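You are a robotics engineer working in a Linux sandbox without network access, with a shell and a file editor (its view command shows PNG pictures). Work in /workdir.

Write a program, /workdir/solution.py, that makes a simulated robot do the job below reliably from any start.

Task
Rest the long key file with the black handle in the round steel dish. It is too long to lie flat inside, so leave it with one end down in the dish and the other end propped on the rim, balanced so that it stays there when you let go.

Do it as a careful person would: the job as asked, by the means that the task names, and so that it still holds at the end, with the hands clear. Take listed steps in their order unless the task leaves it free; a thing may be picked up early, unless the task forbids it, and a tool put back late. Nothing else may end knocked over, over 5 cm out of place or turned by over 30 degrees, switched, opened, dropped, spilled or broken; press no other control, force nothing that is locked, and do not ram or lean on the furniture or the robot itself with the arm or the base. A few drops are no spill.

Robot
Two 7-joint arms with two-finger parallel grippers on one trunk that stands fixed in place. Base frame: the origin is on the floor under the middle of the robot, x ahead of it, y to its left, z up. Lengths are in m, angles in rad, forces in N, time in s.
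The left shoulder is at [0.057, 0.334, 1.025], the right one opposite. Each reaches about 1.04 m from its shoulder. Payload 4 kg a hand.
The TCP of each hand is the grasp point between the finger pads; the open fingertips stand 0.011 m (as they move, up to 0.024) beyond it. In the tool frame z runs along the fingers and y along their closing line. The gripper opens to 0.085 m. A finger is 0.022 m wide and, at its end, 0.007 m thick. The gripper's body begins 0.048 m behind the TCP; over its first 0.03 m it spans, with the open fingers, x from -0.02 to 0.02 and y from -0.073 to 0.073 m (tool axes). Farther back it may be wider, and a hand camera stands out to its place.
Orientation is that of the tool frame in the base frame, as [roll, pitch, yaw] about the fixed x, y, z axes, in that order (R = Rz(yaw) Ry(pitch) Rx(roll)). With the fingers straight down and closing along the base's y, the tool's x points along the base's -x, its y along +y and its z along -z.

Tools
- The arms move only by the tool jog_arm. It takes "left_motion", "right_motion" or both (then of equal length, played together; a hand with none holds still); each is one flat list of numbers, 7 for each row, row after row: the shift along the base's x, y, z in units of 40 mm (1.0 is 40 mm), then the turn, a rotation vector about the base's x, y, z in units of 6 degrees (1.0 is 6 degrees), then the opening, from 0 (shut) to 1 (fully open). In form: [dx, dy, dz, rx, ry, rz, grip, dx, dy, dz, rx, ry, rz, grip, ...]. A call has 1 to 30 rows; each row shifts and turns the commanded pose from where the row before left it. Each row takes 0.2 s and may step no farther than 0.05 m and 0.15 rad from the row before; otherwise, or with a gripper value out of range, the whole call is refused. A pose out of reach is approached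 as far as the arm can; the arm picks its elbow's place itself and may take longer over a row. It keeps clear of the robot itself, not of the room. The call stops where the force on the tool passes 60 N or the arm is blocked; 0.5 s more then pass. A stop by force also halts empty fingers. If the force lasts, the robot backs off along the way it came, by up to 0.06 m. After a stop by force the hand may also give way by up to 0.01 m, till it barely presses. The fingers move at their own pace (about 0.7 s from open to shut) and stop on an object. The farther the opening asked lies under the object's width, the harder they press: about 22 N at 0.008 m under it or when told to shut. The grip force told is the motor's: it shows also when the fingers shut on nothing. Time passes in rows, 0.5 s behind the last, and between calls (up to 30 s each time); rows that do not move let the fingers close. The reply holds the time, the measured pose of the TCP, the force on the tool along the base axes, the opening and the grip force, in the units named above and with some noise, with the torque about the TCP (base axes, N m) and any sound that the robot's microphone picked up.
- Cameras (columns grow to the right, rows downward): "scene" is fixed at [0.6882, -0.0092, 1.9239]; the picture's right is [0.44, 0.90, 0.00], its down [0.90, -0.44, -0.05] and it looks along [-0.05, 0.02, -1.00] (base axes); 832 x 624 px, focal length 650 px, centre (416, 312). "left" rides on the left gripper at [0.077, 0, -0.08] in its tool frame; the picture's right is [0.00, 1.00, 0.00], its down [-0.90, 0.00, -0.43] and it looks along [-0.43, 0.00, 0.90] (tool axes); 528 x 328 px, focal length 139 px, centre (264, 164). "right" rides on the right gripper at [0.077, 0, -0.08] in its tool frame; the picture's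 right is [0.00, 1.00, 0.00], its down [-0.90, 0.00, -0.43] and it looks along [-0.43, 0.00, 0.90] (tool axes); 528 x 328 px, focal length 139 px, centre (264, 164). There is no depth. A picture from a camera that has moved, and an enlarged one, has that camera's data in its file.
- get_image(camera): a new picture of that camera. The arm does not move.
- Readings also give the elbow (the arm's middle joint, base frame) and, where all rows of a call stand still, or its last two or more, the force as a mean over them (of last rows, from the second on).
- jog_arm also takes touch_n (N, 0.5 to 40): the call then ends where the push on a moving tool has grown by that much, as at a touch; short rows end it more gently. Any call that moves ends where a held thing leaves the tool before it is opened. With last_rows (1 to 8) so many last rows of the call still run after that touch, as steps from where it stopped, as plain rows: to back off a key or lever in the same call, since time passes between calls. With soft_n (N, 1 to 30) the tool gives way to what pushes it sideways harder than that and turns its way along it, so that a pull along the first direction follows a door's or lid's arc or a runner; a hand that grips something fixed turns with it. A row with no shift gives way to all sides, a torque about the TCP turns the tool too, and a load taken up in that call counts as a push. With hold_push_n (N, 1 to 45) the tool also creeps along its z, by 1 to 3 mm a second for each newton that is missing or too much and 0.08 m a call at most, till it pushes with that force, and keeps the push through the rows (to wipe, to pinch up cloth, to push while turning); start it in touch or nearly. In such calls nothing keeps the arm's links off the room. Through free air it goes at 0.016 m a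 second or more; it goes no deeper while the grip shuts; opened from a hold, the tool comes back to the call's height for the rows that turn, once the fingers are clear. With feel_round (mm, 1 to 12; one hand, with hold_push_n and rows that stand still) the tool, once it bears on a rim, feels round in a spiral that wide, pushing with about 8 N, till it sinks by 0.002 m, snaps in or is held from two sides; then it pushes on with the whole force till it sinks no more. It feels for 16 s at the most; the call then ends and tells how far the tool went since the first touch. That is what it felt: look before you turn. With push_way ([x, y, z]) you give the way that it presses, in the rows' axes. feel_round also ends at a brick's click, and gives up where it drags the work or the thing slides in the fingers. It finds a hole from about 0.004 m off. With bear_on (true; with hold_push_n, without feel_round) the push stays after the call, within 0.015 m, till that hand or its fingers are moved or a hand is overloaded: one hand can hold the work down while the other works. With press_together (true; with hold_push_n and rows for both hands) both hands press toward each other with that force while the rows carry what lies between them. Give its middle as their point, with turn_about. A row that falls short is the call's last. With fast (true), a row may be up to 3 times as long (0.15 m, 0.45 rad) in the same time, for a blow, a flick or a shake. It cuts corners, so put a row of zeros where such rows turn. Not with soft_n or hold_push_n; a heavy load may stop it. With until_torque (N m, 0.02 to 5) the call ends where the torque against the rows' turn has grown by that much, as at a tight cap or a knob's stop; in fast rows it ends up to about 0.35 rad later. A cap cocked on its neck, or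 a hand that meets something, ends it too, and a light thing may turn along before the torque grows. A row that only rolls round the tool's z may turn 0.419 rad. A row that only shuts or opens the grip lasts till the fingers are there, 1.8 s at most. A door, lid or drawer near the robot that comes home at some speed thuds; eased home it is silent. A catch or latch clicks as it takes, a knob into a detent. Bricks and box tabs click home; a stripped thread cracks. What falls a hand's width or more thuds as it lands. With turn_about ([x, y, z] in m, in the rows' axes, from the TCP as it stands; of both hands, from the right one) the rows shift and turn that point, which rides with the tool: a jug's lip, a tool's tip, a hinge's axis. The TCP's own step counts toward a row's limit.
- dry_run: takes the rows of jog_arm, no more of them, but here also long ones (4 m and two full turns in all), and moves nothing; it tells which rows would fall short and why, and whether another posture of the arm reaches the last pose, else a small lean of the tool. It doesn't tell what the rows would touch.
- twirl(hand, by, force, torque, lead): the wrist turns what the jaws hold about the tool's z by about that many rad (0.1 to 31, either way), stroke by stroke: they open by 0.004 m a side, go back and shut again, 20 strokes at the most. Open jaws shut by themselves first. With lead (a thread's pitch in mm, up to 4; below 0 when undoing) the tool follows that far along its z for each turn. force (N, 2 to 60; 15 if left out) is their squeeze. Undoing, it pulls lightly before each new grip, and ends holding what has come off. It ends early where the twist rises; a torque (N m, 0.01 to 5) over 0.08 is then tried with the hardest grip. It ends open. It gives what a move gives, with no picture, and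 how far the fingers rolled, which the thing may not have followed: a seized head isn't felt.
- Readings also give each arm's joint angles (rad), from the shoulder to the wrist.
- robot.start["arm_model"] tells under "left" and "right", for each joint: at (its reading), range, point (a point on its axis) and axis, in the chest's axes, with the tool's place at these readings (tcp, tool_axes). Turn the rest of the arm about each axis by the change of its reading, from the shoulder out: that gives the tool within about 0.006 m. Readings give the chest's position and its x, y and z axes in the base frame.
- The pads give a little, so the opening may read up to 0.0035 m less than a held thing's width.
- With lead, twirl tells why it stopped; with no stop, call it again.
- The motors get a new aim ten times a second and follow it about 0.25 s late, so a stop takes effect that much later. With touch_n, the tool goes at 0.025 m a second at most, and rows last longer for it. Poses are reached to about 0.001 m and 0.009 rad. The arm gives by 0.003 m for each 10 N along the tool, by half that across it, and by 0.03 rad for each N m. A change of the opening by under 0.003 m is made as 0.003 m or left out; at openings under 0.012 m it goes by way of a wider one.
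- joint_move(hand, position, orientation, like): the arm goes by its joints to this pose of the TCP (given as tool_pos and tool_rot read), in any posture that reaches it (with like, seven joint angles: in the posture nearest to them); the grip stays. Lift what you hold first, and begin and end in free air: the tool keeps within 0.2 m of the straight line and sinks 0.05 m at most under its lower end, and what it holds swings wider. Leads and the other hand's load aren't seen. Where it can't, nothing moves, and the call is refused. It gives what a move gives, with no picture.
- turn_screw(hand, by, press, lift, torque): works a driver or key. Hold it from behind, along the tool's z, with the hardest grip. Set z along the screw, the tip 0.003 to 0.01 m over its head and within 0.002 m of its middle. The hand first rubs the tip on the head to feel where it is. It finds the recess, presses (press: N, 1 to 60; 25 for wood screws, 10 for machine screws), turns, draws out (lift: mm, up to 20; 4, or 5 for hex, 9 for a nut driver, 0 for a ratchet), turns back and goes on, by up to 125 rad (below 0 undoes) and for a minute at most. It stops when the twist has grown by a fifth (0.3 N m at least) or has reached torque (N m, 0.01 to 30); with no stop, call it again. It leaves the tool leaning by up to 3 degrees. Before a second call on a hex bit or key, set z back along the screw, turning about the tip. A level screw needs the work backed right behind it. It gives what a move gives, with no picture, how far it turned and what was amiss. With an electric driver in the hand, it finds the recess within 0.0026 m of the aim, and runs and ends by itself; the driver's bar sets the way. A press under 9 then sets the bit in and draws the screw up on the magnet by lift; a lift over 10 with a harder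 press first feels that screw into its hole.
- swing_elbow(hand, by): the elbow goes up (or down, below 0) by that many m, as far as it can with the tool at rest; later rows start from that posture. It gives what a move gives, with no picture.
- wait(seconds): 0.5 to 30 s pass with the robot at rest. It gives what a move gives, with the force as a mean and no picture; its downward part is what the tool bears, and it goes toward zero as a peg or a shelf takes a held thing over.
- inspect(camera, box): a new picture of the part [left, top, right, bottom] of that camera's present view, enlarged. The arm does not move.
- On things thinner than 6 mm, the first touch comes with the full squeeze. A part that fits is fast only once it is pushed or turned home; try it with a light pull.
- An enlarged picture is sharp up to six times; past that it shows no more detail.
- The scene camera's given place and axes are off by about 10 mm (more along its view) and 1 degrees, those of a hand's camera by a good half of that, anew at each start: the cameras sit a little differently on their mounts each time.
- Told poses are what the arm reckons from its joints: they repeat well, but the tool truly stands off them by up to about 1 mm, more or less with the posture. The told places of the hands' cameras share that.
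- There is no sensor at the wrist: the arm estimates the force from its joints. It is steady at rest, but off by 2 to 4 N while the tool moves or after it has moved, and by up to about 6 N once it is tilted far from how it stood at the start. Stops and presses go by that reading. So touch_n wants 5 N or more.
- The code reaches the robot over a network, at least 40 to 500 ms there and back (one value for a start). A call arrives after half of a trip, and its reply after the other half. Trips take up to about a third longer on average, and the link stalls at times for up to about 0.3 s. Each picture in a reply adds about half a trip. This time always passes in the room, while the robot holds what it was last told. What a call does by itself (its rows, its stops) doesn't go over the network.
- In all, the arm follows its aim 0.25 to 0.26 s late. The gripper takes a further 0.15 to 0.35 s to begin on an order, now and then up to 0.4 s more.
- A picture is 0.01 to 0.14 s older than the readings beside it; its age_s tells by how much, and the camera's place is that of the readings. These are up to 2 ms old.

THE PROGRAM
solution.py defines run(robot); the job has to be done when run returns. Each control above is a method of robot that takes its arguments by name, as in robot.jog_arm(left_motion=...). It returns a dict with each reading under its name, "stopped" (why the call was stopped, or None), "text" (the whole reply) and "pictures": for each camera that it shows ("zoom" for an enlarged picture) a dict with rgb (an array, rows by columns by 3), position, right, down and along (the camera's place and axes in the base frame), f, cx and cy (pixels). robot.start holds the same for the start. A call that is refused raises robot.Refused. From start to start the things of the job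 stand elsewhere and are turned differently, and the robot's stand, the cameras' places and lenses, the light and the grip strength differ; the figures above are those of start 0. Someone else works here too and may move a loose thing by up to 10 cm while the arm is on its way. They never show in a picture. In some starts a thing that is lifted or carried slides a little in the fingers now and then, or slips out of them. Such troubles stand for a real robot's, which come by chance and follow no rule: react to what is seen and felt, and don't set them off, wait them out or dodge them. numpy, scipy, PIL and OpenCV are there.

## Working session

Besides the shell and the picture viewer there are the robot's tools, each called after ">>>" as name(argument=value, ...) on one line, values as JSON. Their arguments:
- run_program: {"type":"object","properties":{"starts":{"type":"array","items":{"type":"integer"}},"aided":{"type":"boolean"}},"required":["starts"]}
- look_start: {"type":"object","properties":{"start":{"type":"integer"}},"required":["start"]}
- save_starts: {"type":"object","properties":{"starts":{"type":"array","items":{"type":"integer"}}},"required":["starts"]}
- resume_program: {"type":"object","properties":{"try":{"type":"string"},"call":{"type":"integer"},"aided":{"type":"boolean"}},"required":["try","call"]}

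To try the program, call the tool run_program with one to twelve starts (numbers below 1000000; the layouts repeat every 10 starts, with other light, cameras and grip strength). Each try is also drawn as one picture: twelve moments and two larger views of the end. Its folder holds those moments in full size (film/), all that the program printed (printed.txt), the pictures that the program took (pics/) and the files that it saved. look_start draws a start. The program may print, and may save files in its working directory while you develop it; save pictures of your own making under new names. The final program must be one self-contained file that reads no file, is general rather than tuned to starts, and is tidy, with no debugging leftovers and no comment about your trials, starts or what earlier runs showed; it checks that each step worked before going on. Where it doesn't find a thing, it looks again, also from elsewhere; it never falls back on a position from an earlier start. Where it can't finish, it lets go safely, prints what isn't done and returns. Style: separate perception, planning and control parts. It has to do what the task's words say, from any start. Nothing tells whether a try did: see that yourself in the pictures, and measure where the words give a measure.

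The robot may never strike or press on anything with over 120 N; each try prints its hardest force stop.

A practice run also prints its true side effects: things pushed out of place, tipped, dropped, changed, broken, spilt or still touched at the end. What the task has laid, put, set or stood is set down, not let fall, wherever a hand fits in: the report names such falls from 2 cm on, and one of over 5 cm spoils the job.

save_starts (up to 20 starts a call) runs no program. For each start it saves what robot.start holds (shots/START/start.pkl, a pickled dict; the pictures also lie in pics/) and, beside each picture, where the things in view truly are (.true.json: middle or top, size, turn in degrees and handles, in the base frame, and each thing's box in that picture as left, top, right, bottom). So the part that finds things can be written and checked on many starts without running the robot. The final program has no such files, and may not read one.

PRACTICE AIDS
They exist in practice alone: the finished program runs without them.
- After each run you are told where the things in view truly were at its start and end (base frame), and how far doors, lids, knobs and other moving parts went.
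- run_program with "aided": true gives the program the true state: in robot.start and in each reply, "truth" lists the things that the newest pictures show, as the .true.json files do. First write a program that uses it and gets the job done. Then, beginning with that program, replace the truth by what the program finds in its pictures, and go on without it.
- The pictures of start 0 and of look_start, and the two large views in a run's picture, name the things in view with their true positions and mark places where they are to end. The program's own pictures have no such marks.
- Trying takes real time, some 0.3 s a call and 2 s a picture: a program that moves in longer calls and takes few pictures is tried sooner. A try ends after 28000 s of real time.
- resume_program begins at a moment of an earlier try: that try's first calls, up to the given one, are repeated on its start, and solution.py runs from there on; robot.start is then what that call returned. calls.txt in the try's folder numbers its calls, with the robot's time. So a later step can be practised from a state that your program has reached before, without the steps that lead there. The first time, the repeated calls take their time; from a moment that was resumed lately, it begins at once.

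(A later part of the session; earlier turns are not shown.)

View /workdir/tmp/ma.png

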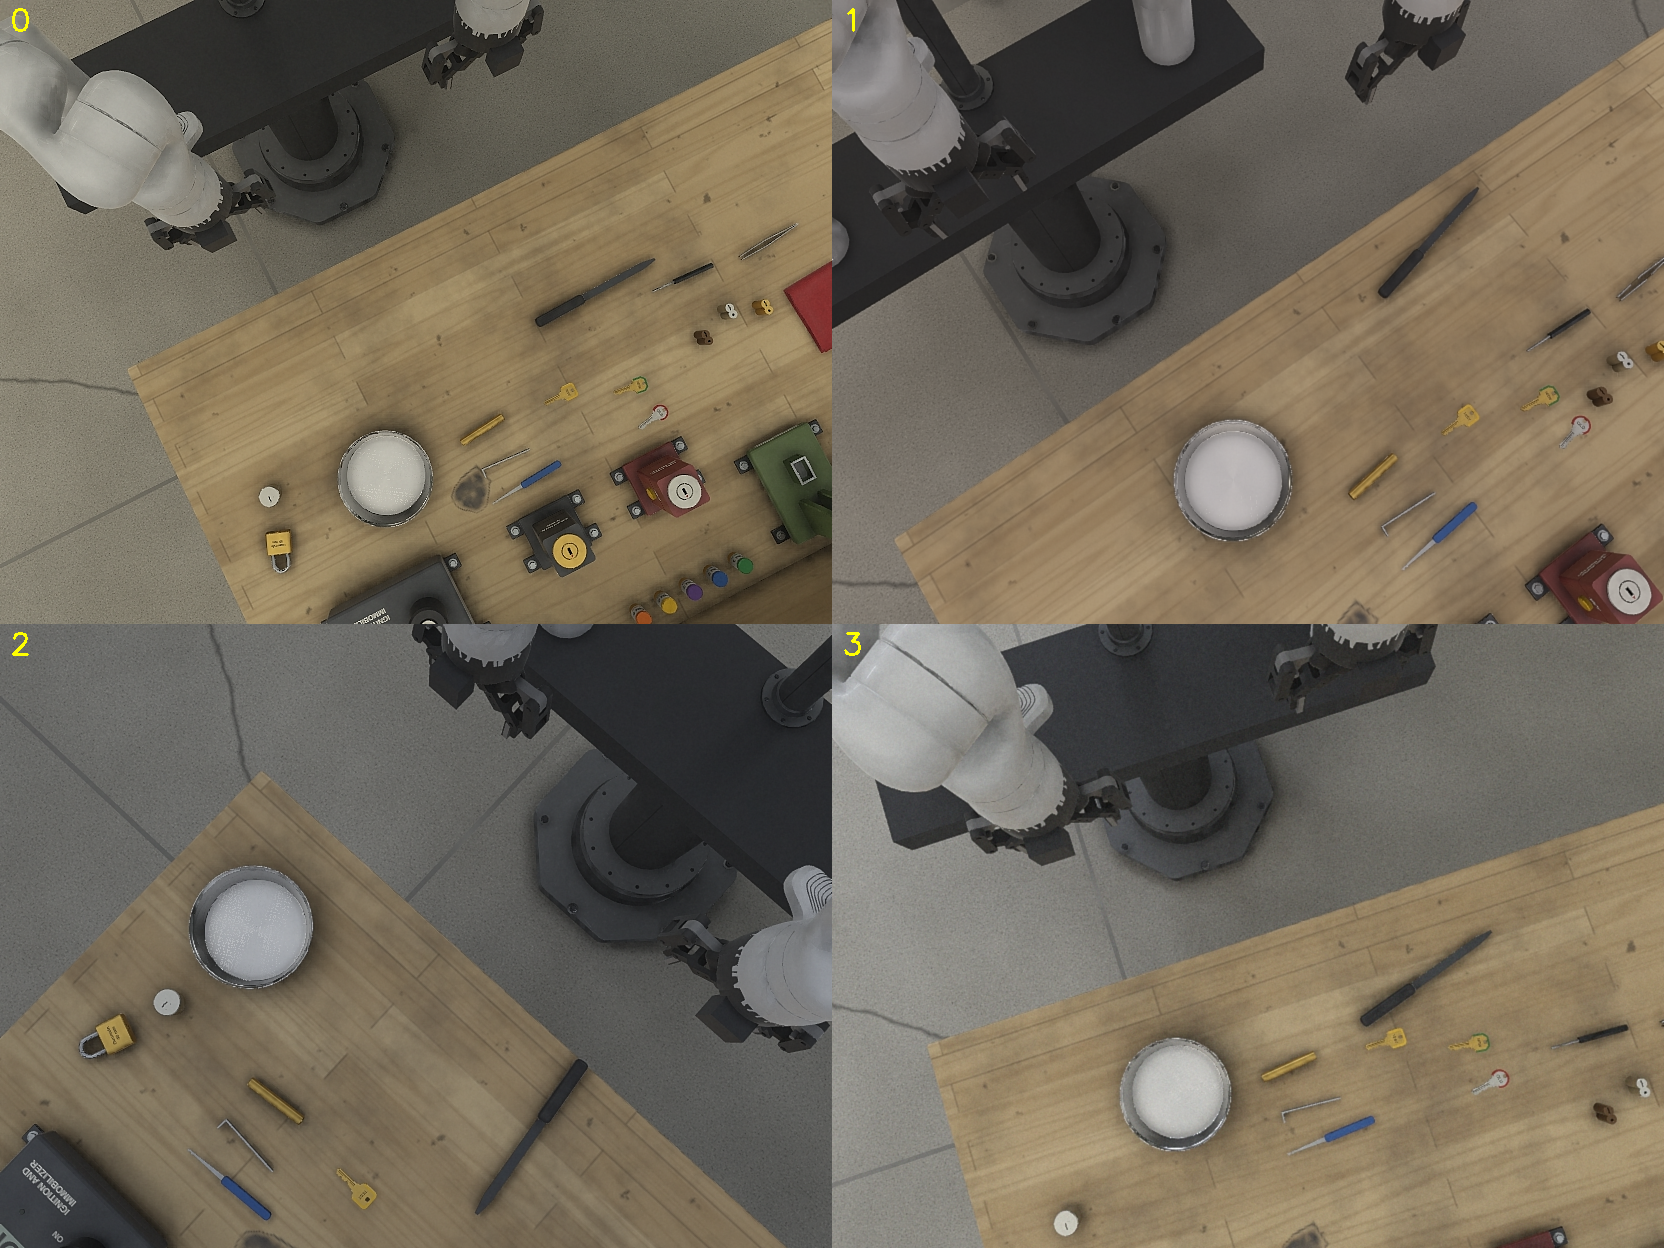

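View /workdir/tmp/mb.png

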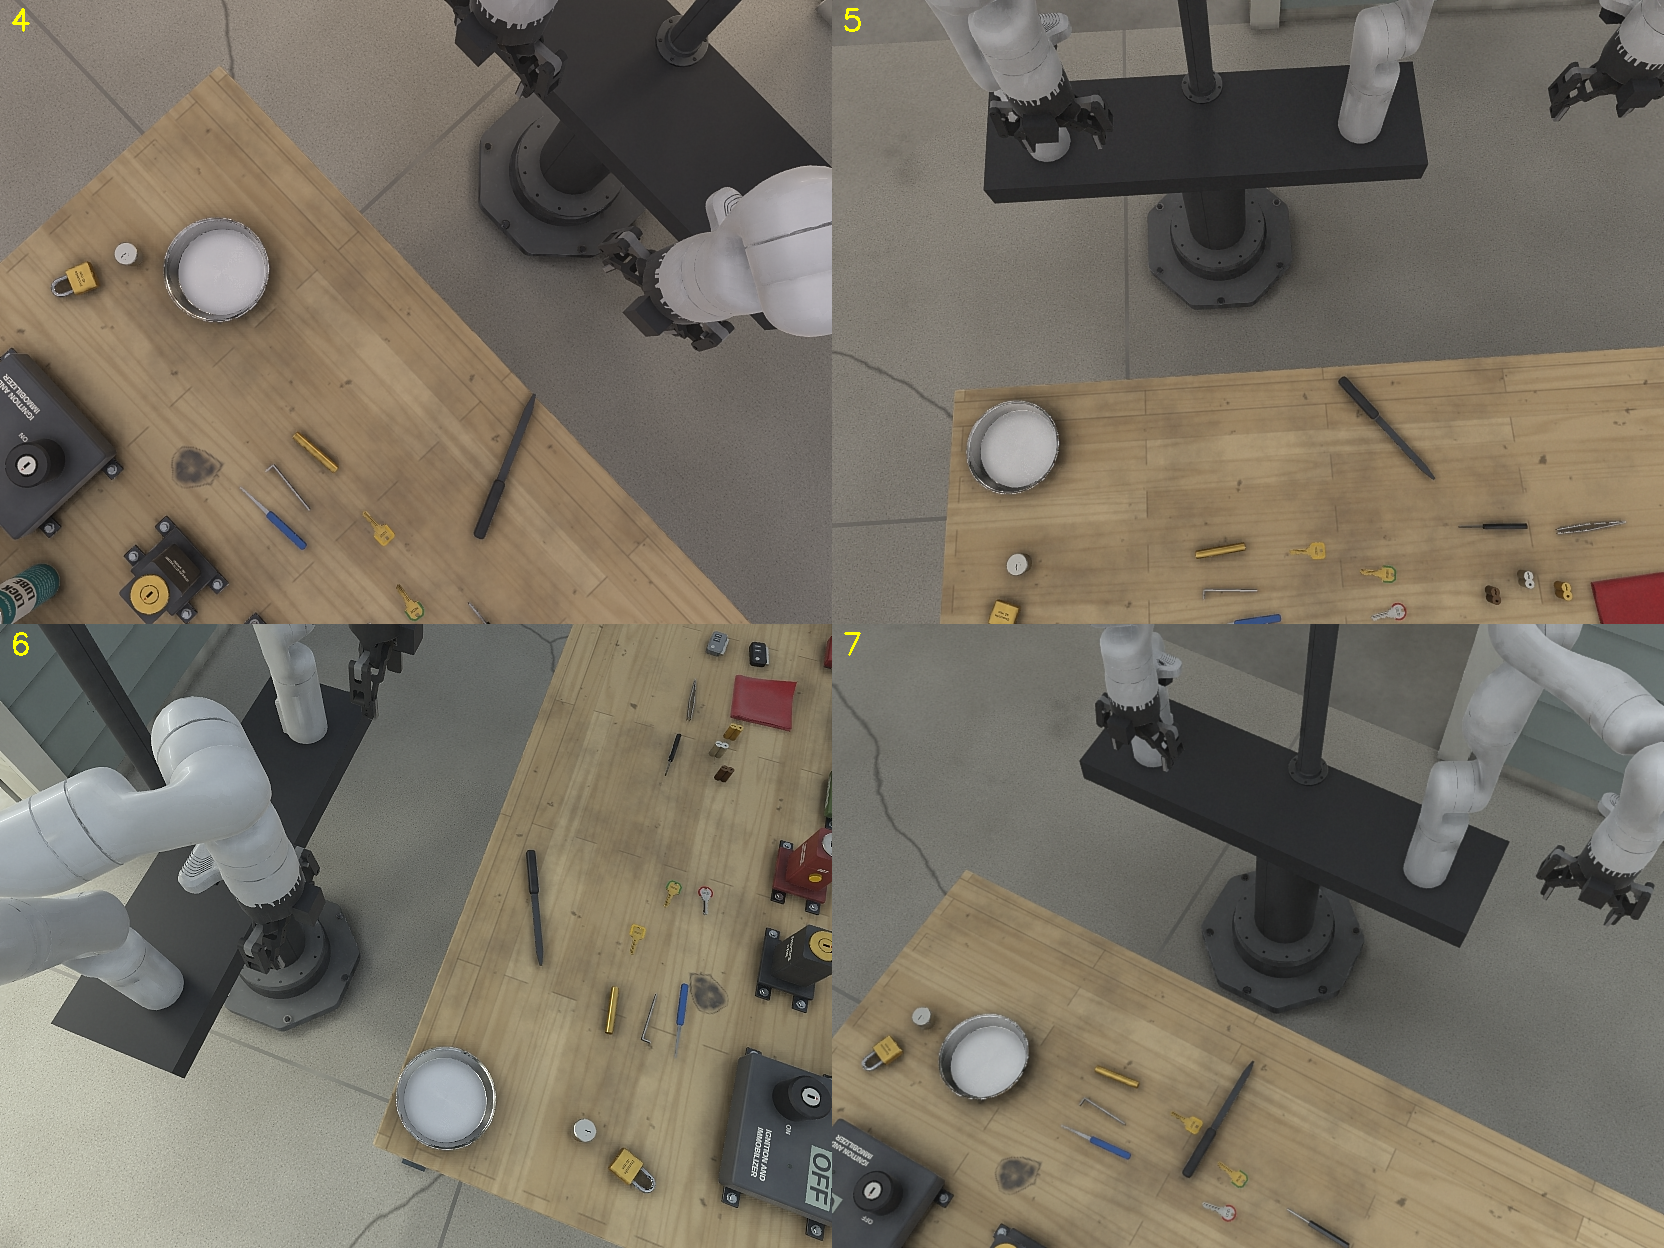

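View /workdir/tmp/mc.png

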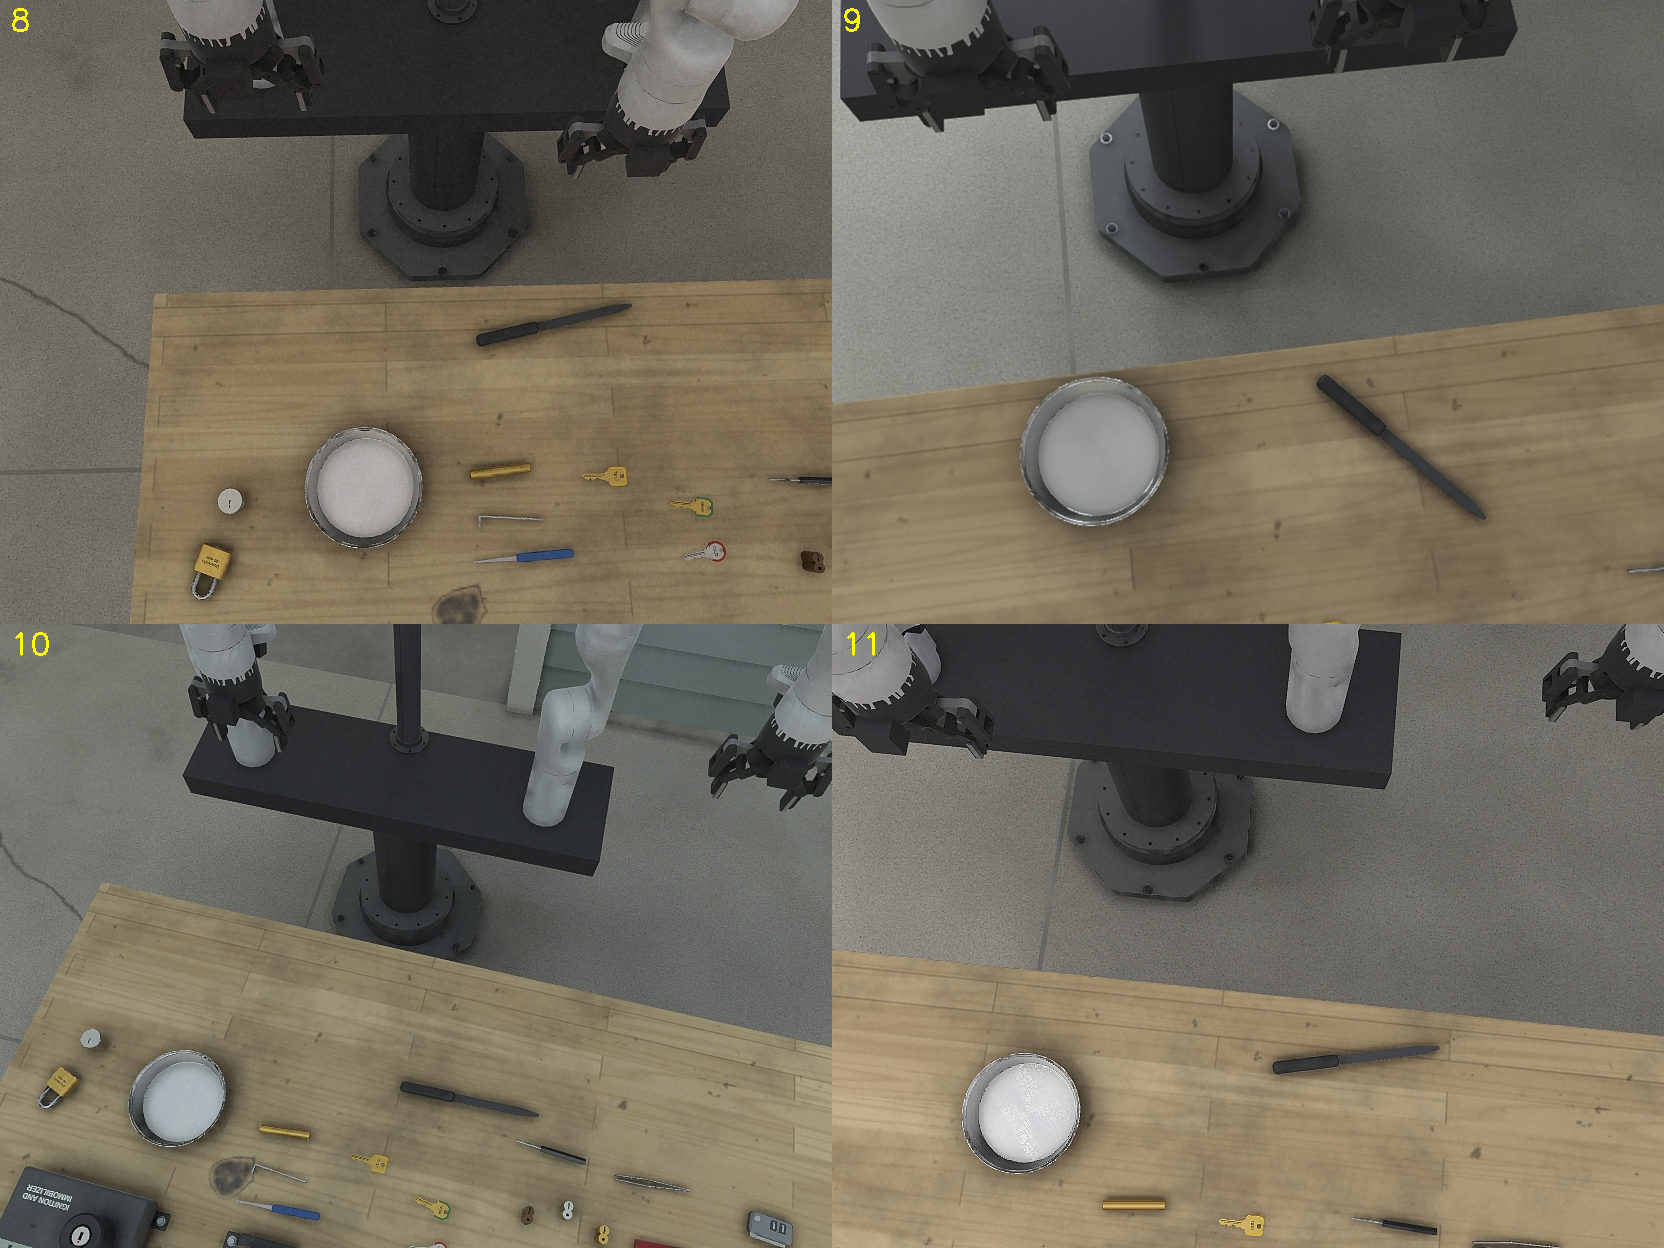

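```bash
cd /workdir; cat > solution.py <<'EOF'
import numpy as np, pickle
def run(robot):
    print([a for a in dir(robot) if not a.startswith('_')])
    print(robot.start['truth'])
    tr=robot.start['truth']
    r=robot.get_image(camera='scene')
    print(r.keys(), r['text'], r['truth'])
    cam=r['pictures']['scene']
    def proj(p):
        d=np.array(p)-cam['position']; return np.array([cam['cx']+cam['f']*d@cam['right']/(d@cam['along']),cam['cy']+cam['f']*d@cam['down']/(d@cam['along'])])
    things=r['truth']
    if isinstance(things,dict): things=things.get('things',things.get('scene'))
    for t in things:
        if t['name'] in('key file','steel parts dish'):
            u,v=proj(t['centre'])
            z=robot.inspect(camera='scene',box=[int(u-100),int(v-75),int(u+100),int(v+75)])
            print(z['text'],{k:(v if k!='rgb' else v.shape) for k,v in z['pictures']['zoom'].items()})
    for box in ([0,0,528,328],[132,120,396,284],[180,170,268,225],[200,100,300,300]):
        z=robot.inspect(camera='left',box=box)
        print(z['text'],{k:(v if k!='rgb' else v.shape) for k,v in z['pictures']['zoom'].items()})
    z=robot.dry_run(left_motion=[10,-10,-5,0,0,0,1, 5,-5,0,0,0,0,1])
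    print(z)
    z=robot.jog_arm(left_motion=[0,0,0,0,0,0,0]*2)
    print(z['text'],z.keys(),z['pictures'].keys())
    z=robot.inspect(camera='left',box=[132,120,396,284])
EOF
```

```text
(no output)
```

>>> run_program(starts=[10], aided=true)

```text
start 10: the program ran to its end; ended at 9 s after 10 calls; force stops 0; side effects: none; picture: runs/002_start10/film.png
truly, at the start (base frame, m): key file middle [0.735, 0.3, 0.857], turned 92.0 degrees; steel parts dish middle [0.846, -0.142, 0.871], turned -50.0 degrees
truly, at the end (base frame, m): key file middle [0.735, 0.3, 0.857], turned 92.0 degrees; steel parts dish middle [0.846, -0.142, 0.871], turned -50.0 degrees
rray([0.0012, 1.    , 0.0012]), 'down': array([ 0.9032, -0.0017,  0.4292]), 'along': array([ 4.292e-01,  5.000e-04, -9.032e-01]), 'f': 828.2, 'cx': 502.5, 'cy': -35.8, 'age_s': 0.026, 'rgb': (328, 528, 3)}
1.64 times; it has an f, cx and cy of its own {'position': array([0.2222, 0.588 , 1.263 ]), 'right': array([0.0013, 1.    , 0.0012]), 'down': array([ 0.9032, -0.0017,  0.4292]), 'along': array([ 4.292e-01,  4.000e-04, -9.032e-01]), 'f': 227.8, 'cx': 287.0, 'cy': 105.0, 'age_s': 0.051, 'rgb': (328, 528, 3)}
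{'stopped': None, 'text': 'left hand would fall short: row 2 (row 2: joint 7 at its end (1 is at the shoulder); short by 0.275 m and 0.0 rad; no clear posture reaches the last pose from here)', 'left hand would fall short': 'row 2 (row 2: joint 7 at its end (1 is at the shoulder); short by 0.275 m and 0.0 rad; no clear posture reaches the last pose from here)', 'truth': [{'name': 'key file', 'centre': [0.735, 0.3, 0.857], 'size': [0.225, 0.018, 0.015], 'yaw': 92.0, 'tilt': 0, 'foot_top_z': [0.85, 0.865]}, {'name': 'steel parts dish', 'centre': [0.846, -0.142, 0.871], 'size': [0.15, 0.146, 0.042], 'yaw': -50.0, 'tilt': 0, 'foot_top_z': [0.85, 0.892]}], 'pictures': {}}
t: 7.6
left_tool_pos: [0.2985, 0.5865, 1.1824]
left_tool_rot: [3.14, 0.0, 3.141]
left_wrist_force: [0.3, 0.1, 0.0]
left_mean force: [0.25, 0.12, -0.08]
left_torque: [-0.04, 0.02, -0.04]
left_width: 0.0
left_grip_force: 19.3
left_joint angles: [-0.419, 0.089, 0.464, 1.335, -0.04, 1.724, -2.265]
left_elbow: [0.0939, 0.352, 1.444]
right_tool_pos: [0.3509, -0.1353, 1.1617]
right_tool_rot: [-3.14, 0.0, -3.14]
right_wrist_force: [0.0, -0.1, -0.1]
right_mean force: [-0.04, -0.07, -0.05]
right_torque: [0.02, -0.01, 0.0]
right_width: 0.0853
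right_grip_force: 0.0
right_joint angles: [0.527, 0.091, -0.068, 1.395, 0.007, 1.658, 2.548]
right_elbow: [0.095, -0.3158, 1.444]
left joints allow a turn about the tool's z of: [5.236, -0.698]
chest position: [-0.0, -0.0002, 1.0248]
chest axes: [[1.0, 0.0, 0.0], [0.0, 1.0, 0.0], [0.0, 0.0, 1.0]] dict_keys(['stopped', 'text', 't', 'left_tool_pos', 'left_tool_rot', 'left_wrist_force', 'left_mean force', 'left_torque', 'left_width', 'left_grip_force', 'left_joint angles', 'left_elbow', 'right_tool_pos', 'right_tool_rot', 'right_wrist_force', 'right_mean force', 'right_torque', 'right_width', 'right_grip_force', 'right_joint angles', 'right_elbow', "left joints allow a turn about the tool's z of", 'chest position', 'chest axes', 'truth', 'pictures']) dict_keys([])
```

```bash
cd /workdir; cat runs/002_start10/printed.txt | cut -c1-900 | head -30; cat runs/002_start10/calls.txt; ls runs/002_start10/*; python3 -c "
import cv2,glob
for f in sorted(glob.glob('runs/002_start10/pics/*.png')): print(f,cv2.imread(f).shape)"
```

```text
['Refused', 'start']
[{'name': 'key file', 'centre': [0.735, 0.3, 0.857], 'size': [0.225, 0.018, 0.015], 'yaw': 92.0, 'tilt': 0, 'foot_top_z': [0.85, 0.865]}, {'name': 'steel parts dish', 'centre': [0.846, -0.142, 0.871], 'size': [0.15, 0.146, 0.042], 'yaw': -50.0, 'tilt': 0, 'foot_top_z': [0.85, 0.892]}]
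dict_keys(['stopped', 'text', 'taken', 'truth', 'pictures']) taken [{'name': 'key file', 'centre': [0.735, 0.3, 0.857], 'size': [0.225, 0.018, 0.015], 'yaw': 92.0, 'tilt': 0, 'foot_top_z': [0.85, 0.865]}, {'name': 'steel parts dish', 'centre': [0.846, -0.142, 0.871], 'size': [0.15, 0.146, 0.042], 'yaw': -50.0, 'tilt': 0, 'foot_top_z': [0.85, 0.892]}]
4.16 times; it has an f, cx and cy of its own {'position': array([0.9688, 0.2748, 1.9561]), 'right': array([-0.2361,  0.9717,  0.    ]), 'down': array([ 0.882 ,  0.2144, -0.4196]), 'along': array([-0.4077, -0.0991, -0.9077]), 'f': 2841.9, 'cx': 212.2, 'cy': -366.1, 'age_s': 0.078, 'rgb': (624, 832, 3)}
4.16 times; it has an f, cx and cy of its own {'position': array([0.9688, 0.2748, 1.9561]), 'right': array([-0.2361,  0.9717,  0.    ]), 'down': array([ 0.882 ,  0.2144, -0.4196]), 'along': array([-0.4077, -0.0991, -0.9077]), 'f': 2841.9, 'cx': 1410.2, 'cy': -366.1, 'age_s': 0.083, 'rgb': (624, 832, 3)}
1.00 times; it has an f, cx and cy of its own {'position': array([0.2222, 0.588 , 1.263 ]), 'right': array([0.0013, 1.    , 0.0012]), 'down': array([ 0.9032, -0.0017,  0.4292]), 'along': array([ 4.292e-01,  4.000e-04, -9.032e-01]), 'f': 138.9, 'cx': 264.0, 'cy': 164.0, 'age_s': 0.035, 'rgb': (328, 528, 3)}
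2.00 times; it has an f, cx and cy of its own {'position': array([0.2221, 0.5881, 1.263 ]), 'right': array([0.0012, 1.    , 0.0012]), 'down': array([ 0.9032, -0.0017,  0.4292]), 'along': array([ 4.292e-01,  5.000e-04, -9.032e-01]), 'f': 277.8, 'cx': 264.0, 'cy': 88.0, 'age_s': 0.047, 'rgb': (328, 528, 3)}
5.96 times; it has an f, cx and cy of its own {'position': array([0.2222, 0.588 , 1.263 ]), 'right': array([0.0012, 1.    , 0.0012]), 'down': array([ 0.9032, -0.0017,  0.4292]), 'along': array([ 4.292e-01,  5.000e-04, -9.032e-01]), 'f': 828.2, 'cx': 502.5, 'cy': -35.8, 'age_s': 0.026, 'rgb': (328, 528, 3)}
1.64 times; it has an f, cx and cy of its own {'position': array([0.2222, 0.588 , 1.263 ]), 'right': array([0.0013, 1.    , 0.0012]), 'down': array([ 0.9032, -0.0017,  0.4292]), 'along': array([ 4.292e-01,  4.000e-04, -9.032e-01]), 'f': 227.8, 'cx': 287.0, 'cy': 105.0, 'age_s': 0.051, 'rgb': (328, 528, 3)}
{'stopped': None, 'text': 'left hand would fall short: row 2 (row 2: joint 7 at its end (1 is at the shoulder); short by 0.275 m and 0.0 rad; no clear posture reaches the last pose from here)', 'left hand would fall short': 'row 2 (row 2: joint 7 at its end (1 is at the shoulder); short by 0.275 m and 0.0 rad; no clear posture reaches the last pose from here)', 'truth': [{'name': 'key file', 'centre': [0.735, 0.3, 0.857], 'size': [0.225, 0.018, 0.015], 'yaw': 92.0, 'tilt': 0, 'foot_top_z': [0.85, 0.865]}, {'name': 'steel parts dish', 'centre': [0.846, -0.142, 0.871], 'size': [0.15, 0.146, 0.042], 'yaw': -50.0, 'tilt': 0, 'foot_top_z': [0.85, 0.892]}], 'pictures': {}}
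t: 7.6
left_tool_pos: [0.2985, 0.5865, 1.1824]
left_tool_rot: [3.14, 0.0, 3.141]
left_wrist_force: [0.3, 0.1, 0.0]
left_mean force: [0.25, 0.12, -0.08]
left_torque: [-0.04, 0.02, -0.04]
left_width: 0.0
left_grip_force: 19.3
left_joint angles: [-0.419, 0.089, 0.464, 1.335, -0.04, 1.724, -2.265]
left_elbow: [0.0939, 0.352, 1.444]
right_tool_pos: [0.3509, -0.1353, 1.1617]
right_tool_rot: [-3.14, 0.0, -3.14]
right_wrist_force: [0.0, -0.1, -0.1]
right_mean force: [-0.04, -0.07, -0.05]
right_torque: [0.02, -0.01, 0.0]
right_width: 0.0853
right_grip_force: 0.0
right_joint angles: [0.527, 0.091, -0.068, 1.395, 0.007, 1.658, 2.548]
right_elbow: [0.095, -0.3158, 1.444]
left joints allow a turn about the tool's z of: [5.236, -0.698]
1 0.3 s get_image
2 0.9 s inspect
3 1.6 s inspect
4 2.3 s inspect
5 3.0 s inspect
6 3.7 s inspect
7 4.4 s inspect
8 5.0 s dry_run
9 7.6 s jog_arm
10 8.1 s inspect
runs/002_start10/calls.txt
runs/002_start10/film.png
runs/002_start10/printed.txt
runs/002_start10/solution.py

runs/002_start10/film:
00_0s.png
01_0s.png
02_0s.png
03_0s.png
04_0s.png
05_0s.png
06_8s.png
07_8s.png
08_8s.png
09_8s.png
10_9s.png
11_9s.png

runs/002_start10/pics:
000_left.json
000_left.png
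000_right.json
000_right.png
000_scene.json
000_scene.png
001_scene.json
001_scene.png
002_zoom.json
002_zoom.png
003_zoom.json
003_zoom.png
004_zoom.json
004_zoom.png
005_zoom.json
005_zoom.png
006_zoom.json
006_zoom.png
007_zoom.json
007_zoom.png
011_zoom.json
011_zoom.png
runs/002_start10/pics/000_left.png (328, 528, 3)
runs/002_start10/pics/000_right.png (328, 528, 3)
runs/002_start10/pics/000_scene.png (624, 832, 3)
runs/002_start10/pics/001_scene.png (624, 832, 3)
runs/002_start10/pics/002_zoom.png (624, 832, 3)
runs/002_start10/pics/003_zoom.png (624, 832, 3)
runs/002_start10/pics/004_zoom.png (328, 528, 3)
runs/002_start10/pics/005_zoom.png (328, 528, 3)
runs/002_start10/pics/006_zoom.png (328, 528, 3)
runs/002_start10/pics/007_zoom.png (328, 528, 3)
runs/002_start10/pics/011_zoom.png (328, 528, 3)
```

View /workdir/runs/002_start10/film.png

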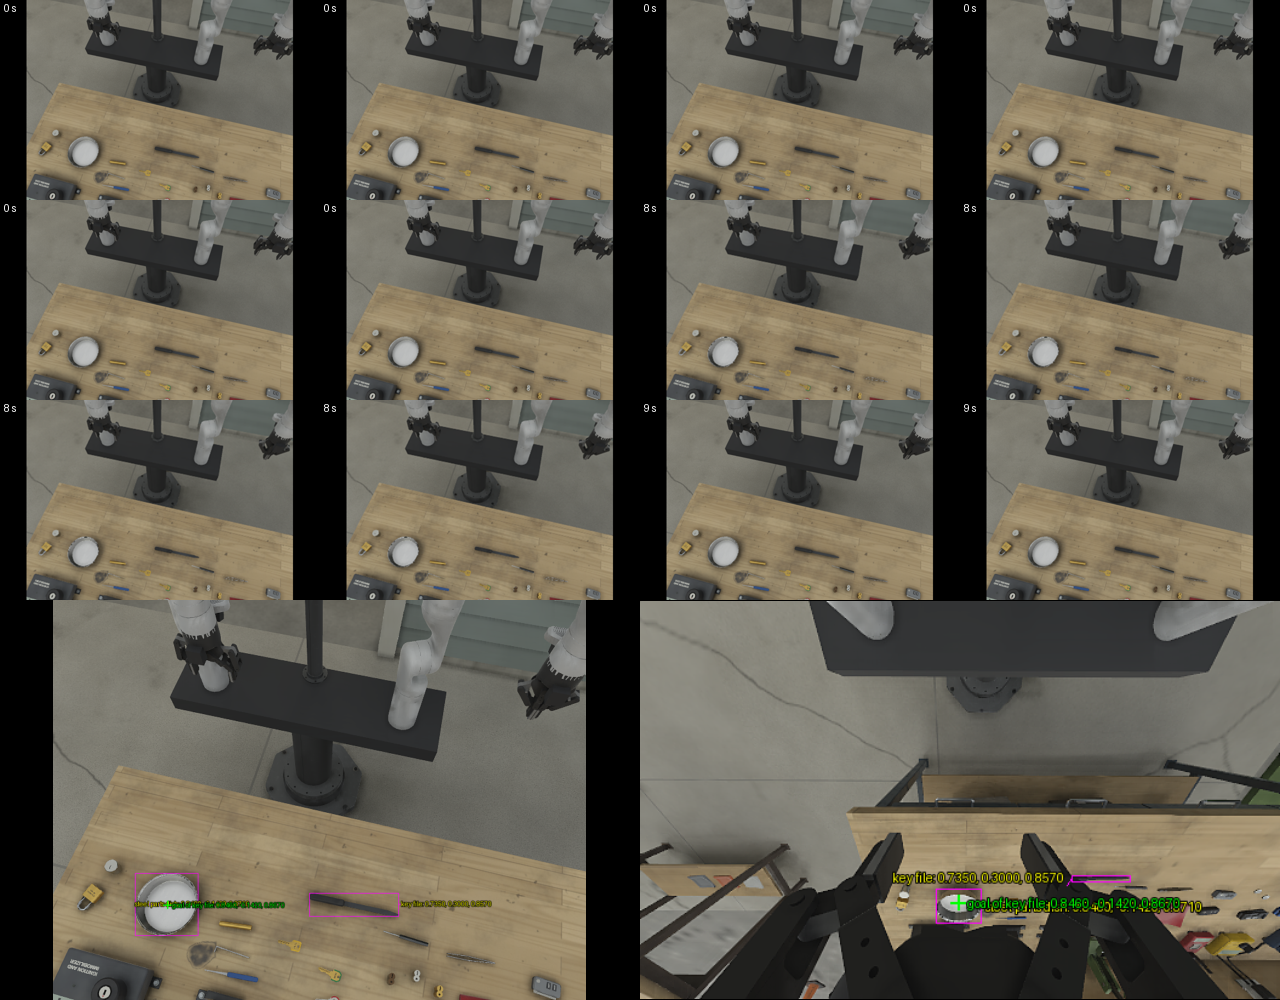

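```bash
cd /workdir; python3 -c "
import cv2,numpy as np
d='runs/002_start10/pics/'
a=np.hstack([cv2.imread(d+'002_zoom.png'),cv2.imread(d+'003_zoom.png')])
b=np.hstack([cv2.imread(d+f) for f in ('005_zoom.png','006_zoom.png','011_zoom.png')])
b=np.pad(b,((0,0),(0,a.shape[1]-b.shape[1]),(0,0)))
cv2.imwrite('tmp/z.png',np.vstack([a,b]))"
```

```text
(no output)
```

View /workdir/tmp/z.png

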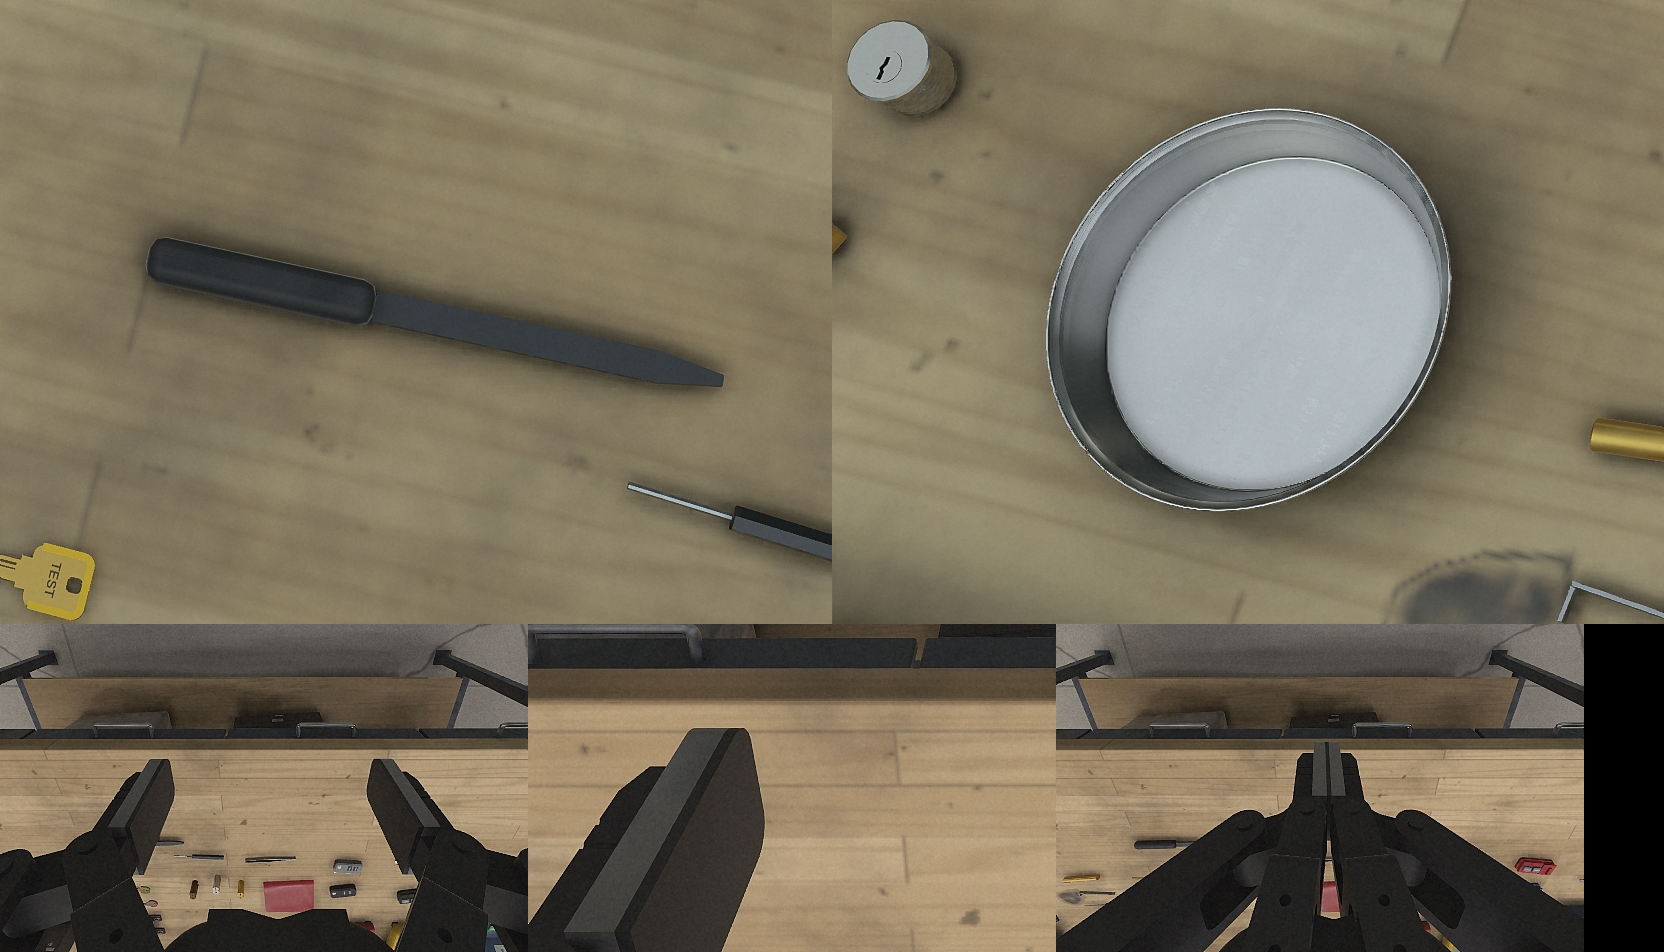

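```bash
cd /workdir; mkdir -p dev; cat > dev/common.py <<'EOF'
import numpy as np, pickle
from scipy.spatial.transform import Rotation as Rot
def toolR(phi,tau):
    c,s=np.cos(phi),np.sin(phi)
    h=np.array([c,s,0]);up=np.array([0,0,1.])
    x=h*np.cos(tau)+up*np.sin(tau); z=h*np.sin(tau)-up*np.cos(tau)
    return np.column_stack([x,np.cross(z,x),z])
class Arm:
    def __init__(s,robot,name):
        s.robot=robot;s.name=name;s.r=robot.start;s.grip=1.
        s.p=np.array(s.r[name+'_tool_pos']);s.R=Rot.from_euler('xyz',s.r[name+'_tool_rot']).as_matrix()
        phi=np.arctan2(s.R[1,0],s.R[0,0]);j7=s.r[name+'_joint angles'][6]
        s.phi=phi+2*np.pi*np.round((-j7-phi)/2/np.pi);s.tau=np.arcsin(s.R[2,0])
    def go(s,p,phi=None,tau=None,step=.03,grip=None,**kw):
        p=np.array(p,float);phi=s.phi if phi is None else phi;tau=s.tau if tau is None else tau
        if grip is not None:s.grip=grip
        n=int(max(np.linalg.norm(p-s.p)/step,np.hypot(phi-s.phi,tau-s.tau)/.12))+1
        rows=[];P,R=s.p,s.R
        for k in range(1,n+1):
            t=k/n;q=s.p+(p-s.p)*t;Q=toolR(s.phi+(phi-s.phi)*t,s.tau+(tau-s.tau)*t)
            rows.append([*((q-P)/.04),*(Rot.from_matrix(Q@R.T).as_rotvec()/np.radians(6)),s.grip]);P,R=q,Q
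        for i in range(0,n,30):
            s.r=s.robot.jog_arm(**{s.name+'_motion':[float(v) for r in rows[i:i+30] for v in r]},**kw)
        s.p=np.array(s.r[s.name+'_tool_pos']);s.R=Rot.from_euler('xyz',s.r[s.name+'_tool_rot']).as_matrix();s.phi,s.tau=phi,tau
        print(s.name,'t',s.r['t'],'err mm',np.round((s.p-p)*1e3,1),'deg',np.round(np.degrees(Rot.from_matrix(s.R@R.T).as_rotvec()),2),s.r['stopped'],'w',s.r[s.name+'_width'],s.r[s.name+'_grip_force'],'F',s.r[s.name+'_wrist_force'],s.r[s.name+'_torque'],'q',s.r[s.name+'_joint angles'],s.r[s.name+'_elbow'])
LOG=[]
def snap(robot,cam,box,tag,arms):
    r=robot.inspect(camera=cam,box=box)
    p=r['pictures']['zoom']
    LOG.append(dict(tag=tag,cam=cam,pic=p,truth=r.get('truth'),arms={a.name:(a.p,a.R,a.r[a.name+'_width']) for a in arms}))
    pickle.dump(LOG,open('log.pkl','wb'))
    print(tag,cam,[(t['name'],t['centre'],t.get('yaw'),t.get('tilt'),t.get('foot_top_z')) for t in r.get('truth',[]) if t['name'] in('key file','steel parts dish')])
EOF
cat dev/common.py > solution.py; cat >> solution.py <<'EOF'
def run(robot):
    T={t['name']:t for t in robot.start['truth']}
    f=T['key file'];d=np.array(T['steel parts dish']['centre']);d[2]=.85
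    psi=np.radians(f['yaw']);h=np.array([np.cos(psi),np.sin(psi),0]);c=np.array(f['centre']);c[2]=.8575
    L,Rr=Arm(robot,'left'),Arm(robot,'right');A=[L,Rr]
    full=[0,0,528,328];mid=[132,100,396,264];fing=[176,170,352,279]
    Rr.go([.35,-.5,1.15],0,0)
    lam=np.radians(15)
    R=toolR(psi,lam)
    tip=c-.0425*h;tip[2]=.853+.011*np.sin(lam)
    tcp=tip-.024*R[:,2]
    L.go(tcp+[0,0,.15],psi,lam)
    for b in (full,mid,fing):snap(robot,'left',b,'hover15',A)
    L.go(tcp+[0,0,.07])
    for b in (full,[80,20,448,248],fing):snap(robot,'left',b,'hover7',A)
    L.go(L.p,grip=.4)
    L.go(tcp,step=.01,touch_n=8)
    for b in (full,mid):snap(robot,'left',b,'down',A)
    L.go(L.p,grip=0)
    for b in (full,mid):snap(robot,'left',b,'shut',A)
    F=np.column_stack([h,np.cross([0,0,1],h),[0,0,1]]);butt=c-.1125*h
    rel=F.T@(L.p-butt)
    L.go(L.p+[0,0,.07],step=.015)
    print(robot.wait(seconds=3)['text'])
    for b in (full,mid):snap(robot,'left',b,'lifted',A)
    psi2=np.arctan2(d[1]-.33,d[0]-.06);pit=np.radians(15)
    F2=Rot.from_euler('ZY',[psi2,-pit]).as_matrix();h2=np.array([np.cos(psi2),np.sin(psi2),0])
    butt2=d-.056*h2+[0,0,.004+.0075]
    tcp2=butt2+F2@rel
    L.go(tcp2+[0,0,.06],psi2,lam+pit,step=.02)
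    for b in (full,mid):snap(robot,'left',b,'above',A)
    snap(robot,'scene',[0,0,832,624],'above',A)
    side=psi2+np.pi/2;hs=np.array([np.cos(side),np.sin(side),0])
    L.go(tcp2+[0,0,.005],step=.01,touch_n=6)
    for b in (full,mid):snap(robot,'left',b,'low',A)
    L.go(tcp2+[0,0,-.004],step=.001,touch_n=5)
    for b in (full,mid):snap(robot,'left',b,'touch',A)
    L.go(L.p,grip=.4)
    snap(robot,'left',full,'open',A)
    L.go(L.p+[0,0,.07],step=.01)
    L.go(L.p,grip=1)
    for b in (full,[80,60,448,288]):snap(robot,'left',b,'after7',A)
    L.go(L.p+[0,0,.08])
    for b in (full,mid):snap(robot,'left',b,'after15',A)
    L.go([.45,.05,1.1],0,0)
    Rr.go([.45,-.2,1.1],np.pi/2,np.radians(90))
    for b in (full,[132,20,396,184]):snap(robot,'right',b,'side',A)
    L.go(L.p,np.pi/2,0,grip=.4)
    snap(robot,'right',[132,20,396,184],'front',A)
    snap(robot,'scene',[0,0,832,624],'end',A)
    snap(robot,'scene',[230,400,470,580],'end',A)
EOF
```

```text
(no output)
```

>>> run_program(starts=[3], aided=true)

```text
start 3: the program crashed; ended at 49 s after 42 calls; force stops 0; side effects: none; picture: runs/003_start3/film.png
truly, at the start (base frame, m): key file middle [0.63, 0.253, 0.857], turned 107.0 degrees; steel parts dish middle [0.672, -0.127, 0.871], turned 110.0 degrees
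truly, at the end (base frame, m): key file middle [0.714, -0.157, 0.89], turned -37.0 degrees; steel parts dish middle [0.672, -0.127, 0.871], turned 110.0 degrees; plug follower middle [0.688, 0.03, 0.856], turned -84.0 degrees; door key middle [0.698, 0.169, 0.851], turned -90.0 degrees; tension wrench middle [0.755, 0.042, 0.853], turned -94.0 degrees; rake pick middle [0.798, 0.055, 0.852], turned -86.0 degrees; door key middle [0.738, 0.278, 0.851], turned -98.0 degrees
truly, parts that move: main bench cells drawer slides from 0 (shut) to 320 (open) mm: 0 at the start, 0 to 0 on the way, 0 at the end; rekey set button slides from 0 (shut) to 3 (open) mm: -0 at the start, -0 to -0 on the way, -0 at the end; main bench picks drawer slides from 0 (shut) to 320 (open) mm: 0 at the start, 0 to 0 on the way, 0 at the end; tweezers arm turns from 0 (shut) to 3 (open) degrees: -0 at the start, -0 to -0 on the way, -0 at the end; practice cylinder plug turns from 0 (shut) to 90 (open) degrees: 0 at the start, 0 to 0 on the way, 0 at the end
.0 F [2.0, -0.2, 1.2] [0.06, 0.4, -0.06] q [0.733, 0.867, 0.209, 1.11, -0.269, 0.661, 0.164] [0.3029, 0.1193, 1.2958]
open left [('key file', [0.714, -0.157, 0.89], -37.0, 10, [0.864, 0.917]), ('steel parts dish', [0.672, -0.127, 0.871], 110.0, 0, [0.85, 0.892])]
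left t 42.9 err mm [-0.5  0.9  0.5] deg [-0.04 -0.35 -0.22] None w 0.034 0.0 F [-1.3, -0.8, -2.5] [-0.11, -0.32, 0.14] q [0.74, 0.803, 0.229, 1.011, -0.236, 0.819, 0.138] [0.2881, 0.1298, 1.3158]
left t 44.2 err mm [-0.3 -0.1 -0.3] deg [0.19 0.12 0.3 ] None w 0.0852 0.0 F [-0.7, -0.8, -1.8] [0.13, -0.35, -0.06] q [0.742, 0.808, 0.234, 0.997, -0.234, 0.838, 0.124] [0.289, 0.1279, 1.314]
after7 left [('key file', [0.714, -0.157, 0.89], -37.0, 10, [0.864, 0.917]), ('steel parts dish', [0.672, -0.127, 0.871], 110.0, 0, [0.85, 0.892])]
after7 left [('key file', [0.714, -0.157, 0.89], -37.0, 10, [0.864, 0.917]), ('steel parts dish', [0.672, -0.127, 0.871], 110.0, 0, [0.85, 0.892])]
left t 45.6 err mm [ 0.5  0.  -0.4] deg [ 0.08 -0.02 -0.22] None w 0.0852 0.1 F [0.1, -0.4, -2.9] [0.05, -0.21, -0.09] q [0.726, 0.778, 0.237, 0.799, -0.215, 1.058, 0.101] [0.285, 0.1369, 1.3231]
after15 left [('key file', [0.714, -0.157, 0.89], -37.0, 10, [0.864, 0.917]), ('steel parts dish', [0.672, -0.127, 0.871], 110.0, 0, [0.85, 0.892])]
after15 left [('key file', [0.714, -0.157, 0.89], -37.0, 10, [0.864, 0.917]), ('steel parts dish', [0.672, -0.127, 0.871], 110.0, 0, [0.85, 0.892])]
left t 48.6 err mm [-1.4 -0.4  1. ] deg [ 0.09 -0.23  0.17] None w 0.0852 0.1 F [0.3, -1.4, 0.0] [0.16, -0.02, -0.1] q [0.89, 0.41, 0.442, 1.189, -0.169, 1.574, -0.485] [0.172, 0.201, 1.4091]
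Traceback (most recent call last):
  File "solution.py", line 78, in run
    Rr.go([.45,-.2,1.1],np.pi/2,np.radians(90))
    ~~~~~^^^^^^^^^^^^^^^^^^^^^^^^^^^^^^^^^^^^^^
  File "solution.py", line 23, in go
    s.r=s.robot.jog_arm(**{s.name+'_motion':[float(v) for r in rows[i:i+30] for v in r]},**kw)
        ~~~~~~~~~~~~~~~^^^^^^^^^^^^^^^^^^^^^^^^^^^^^^^^^^^^^^^^^^^^^^^^^^^^^^^^^^^^^^^^^^^^^^^
Refused: row 1 steps farther than a row can; nothing moved
```

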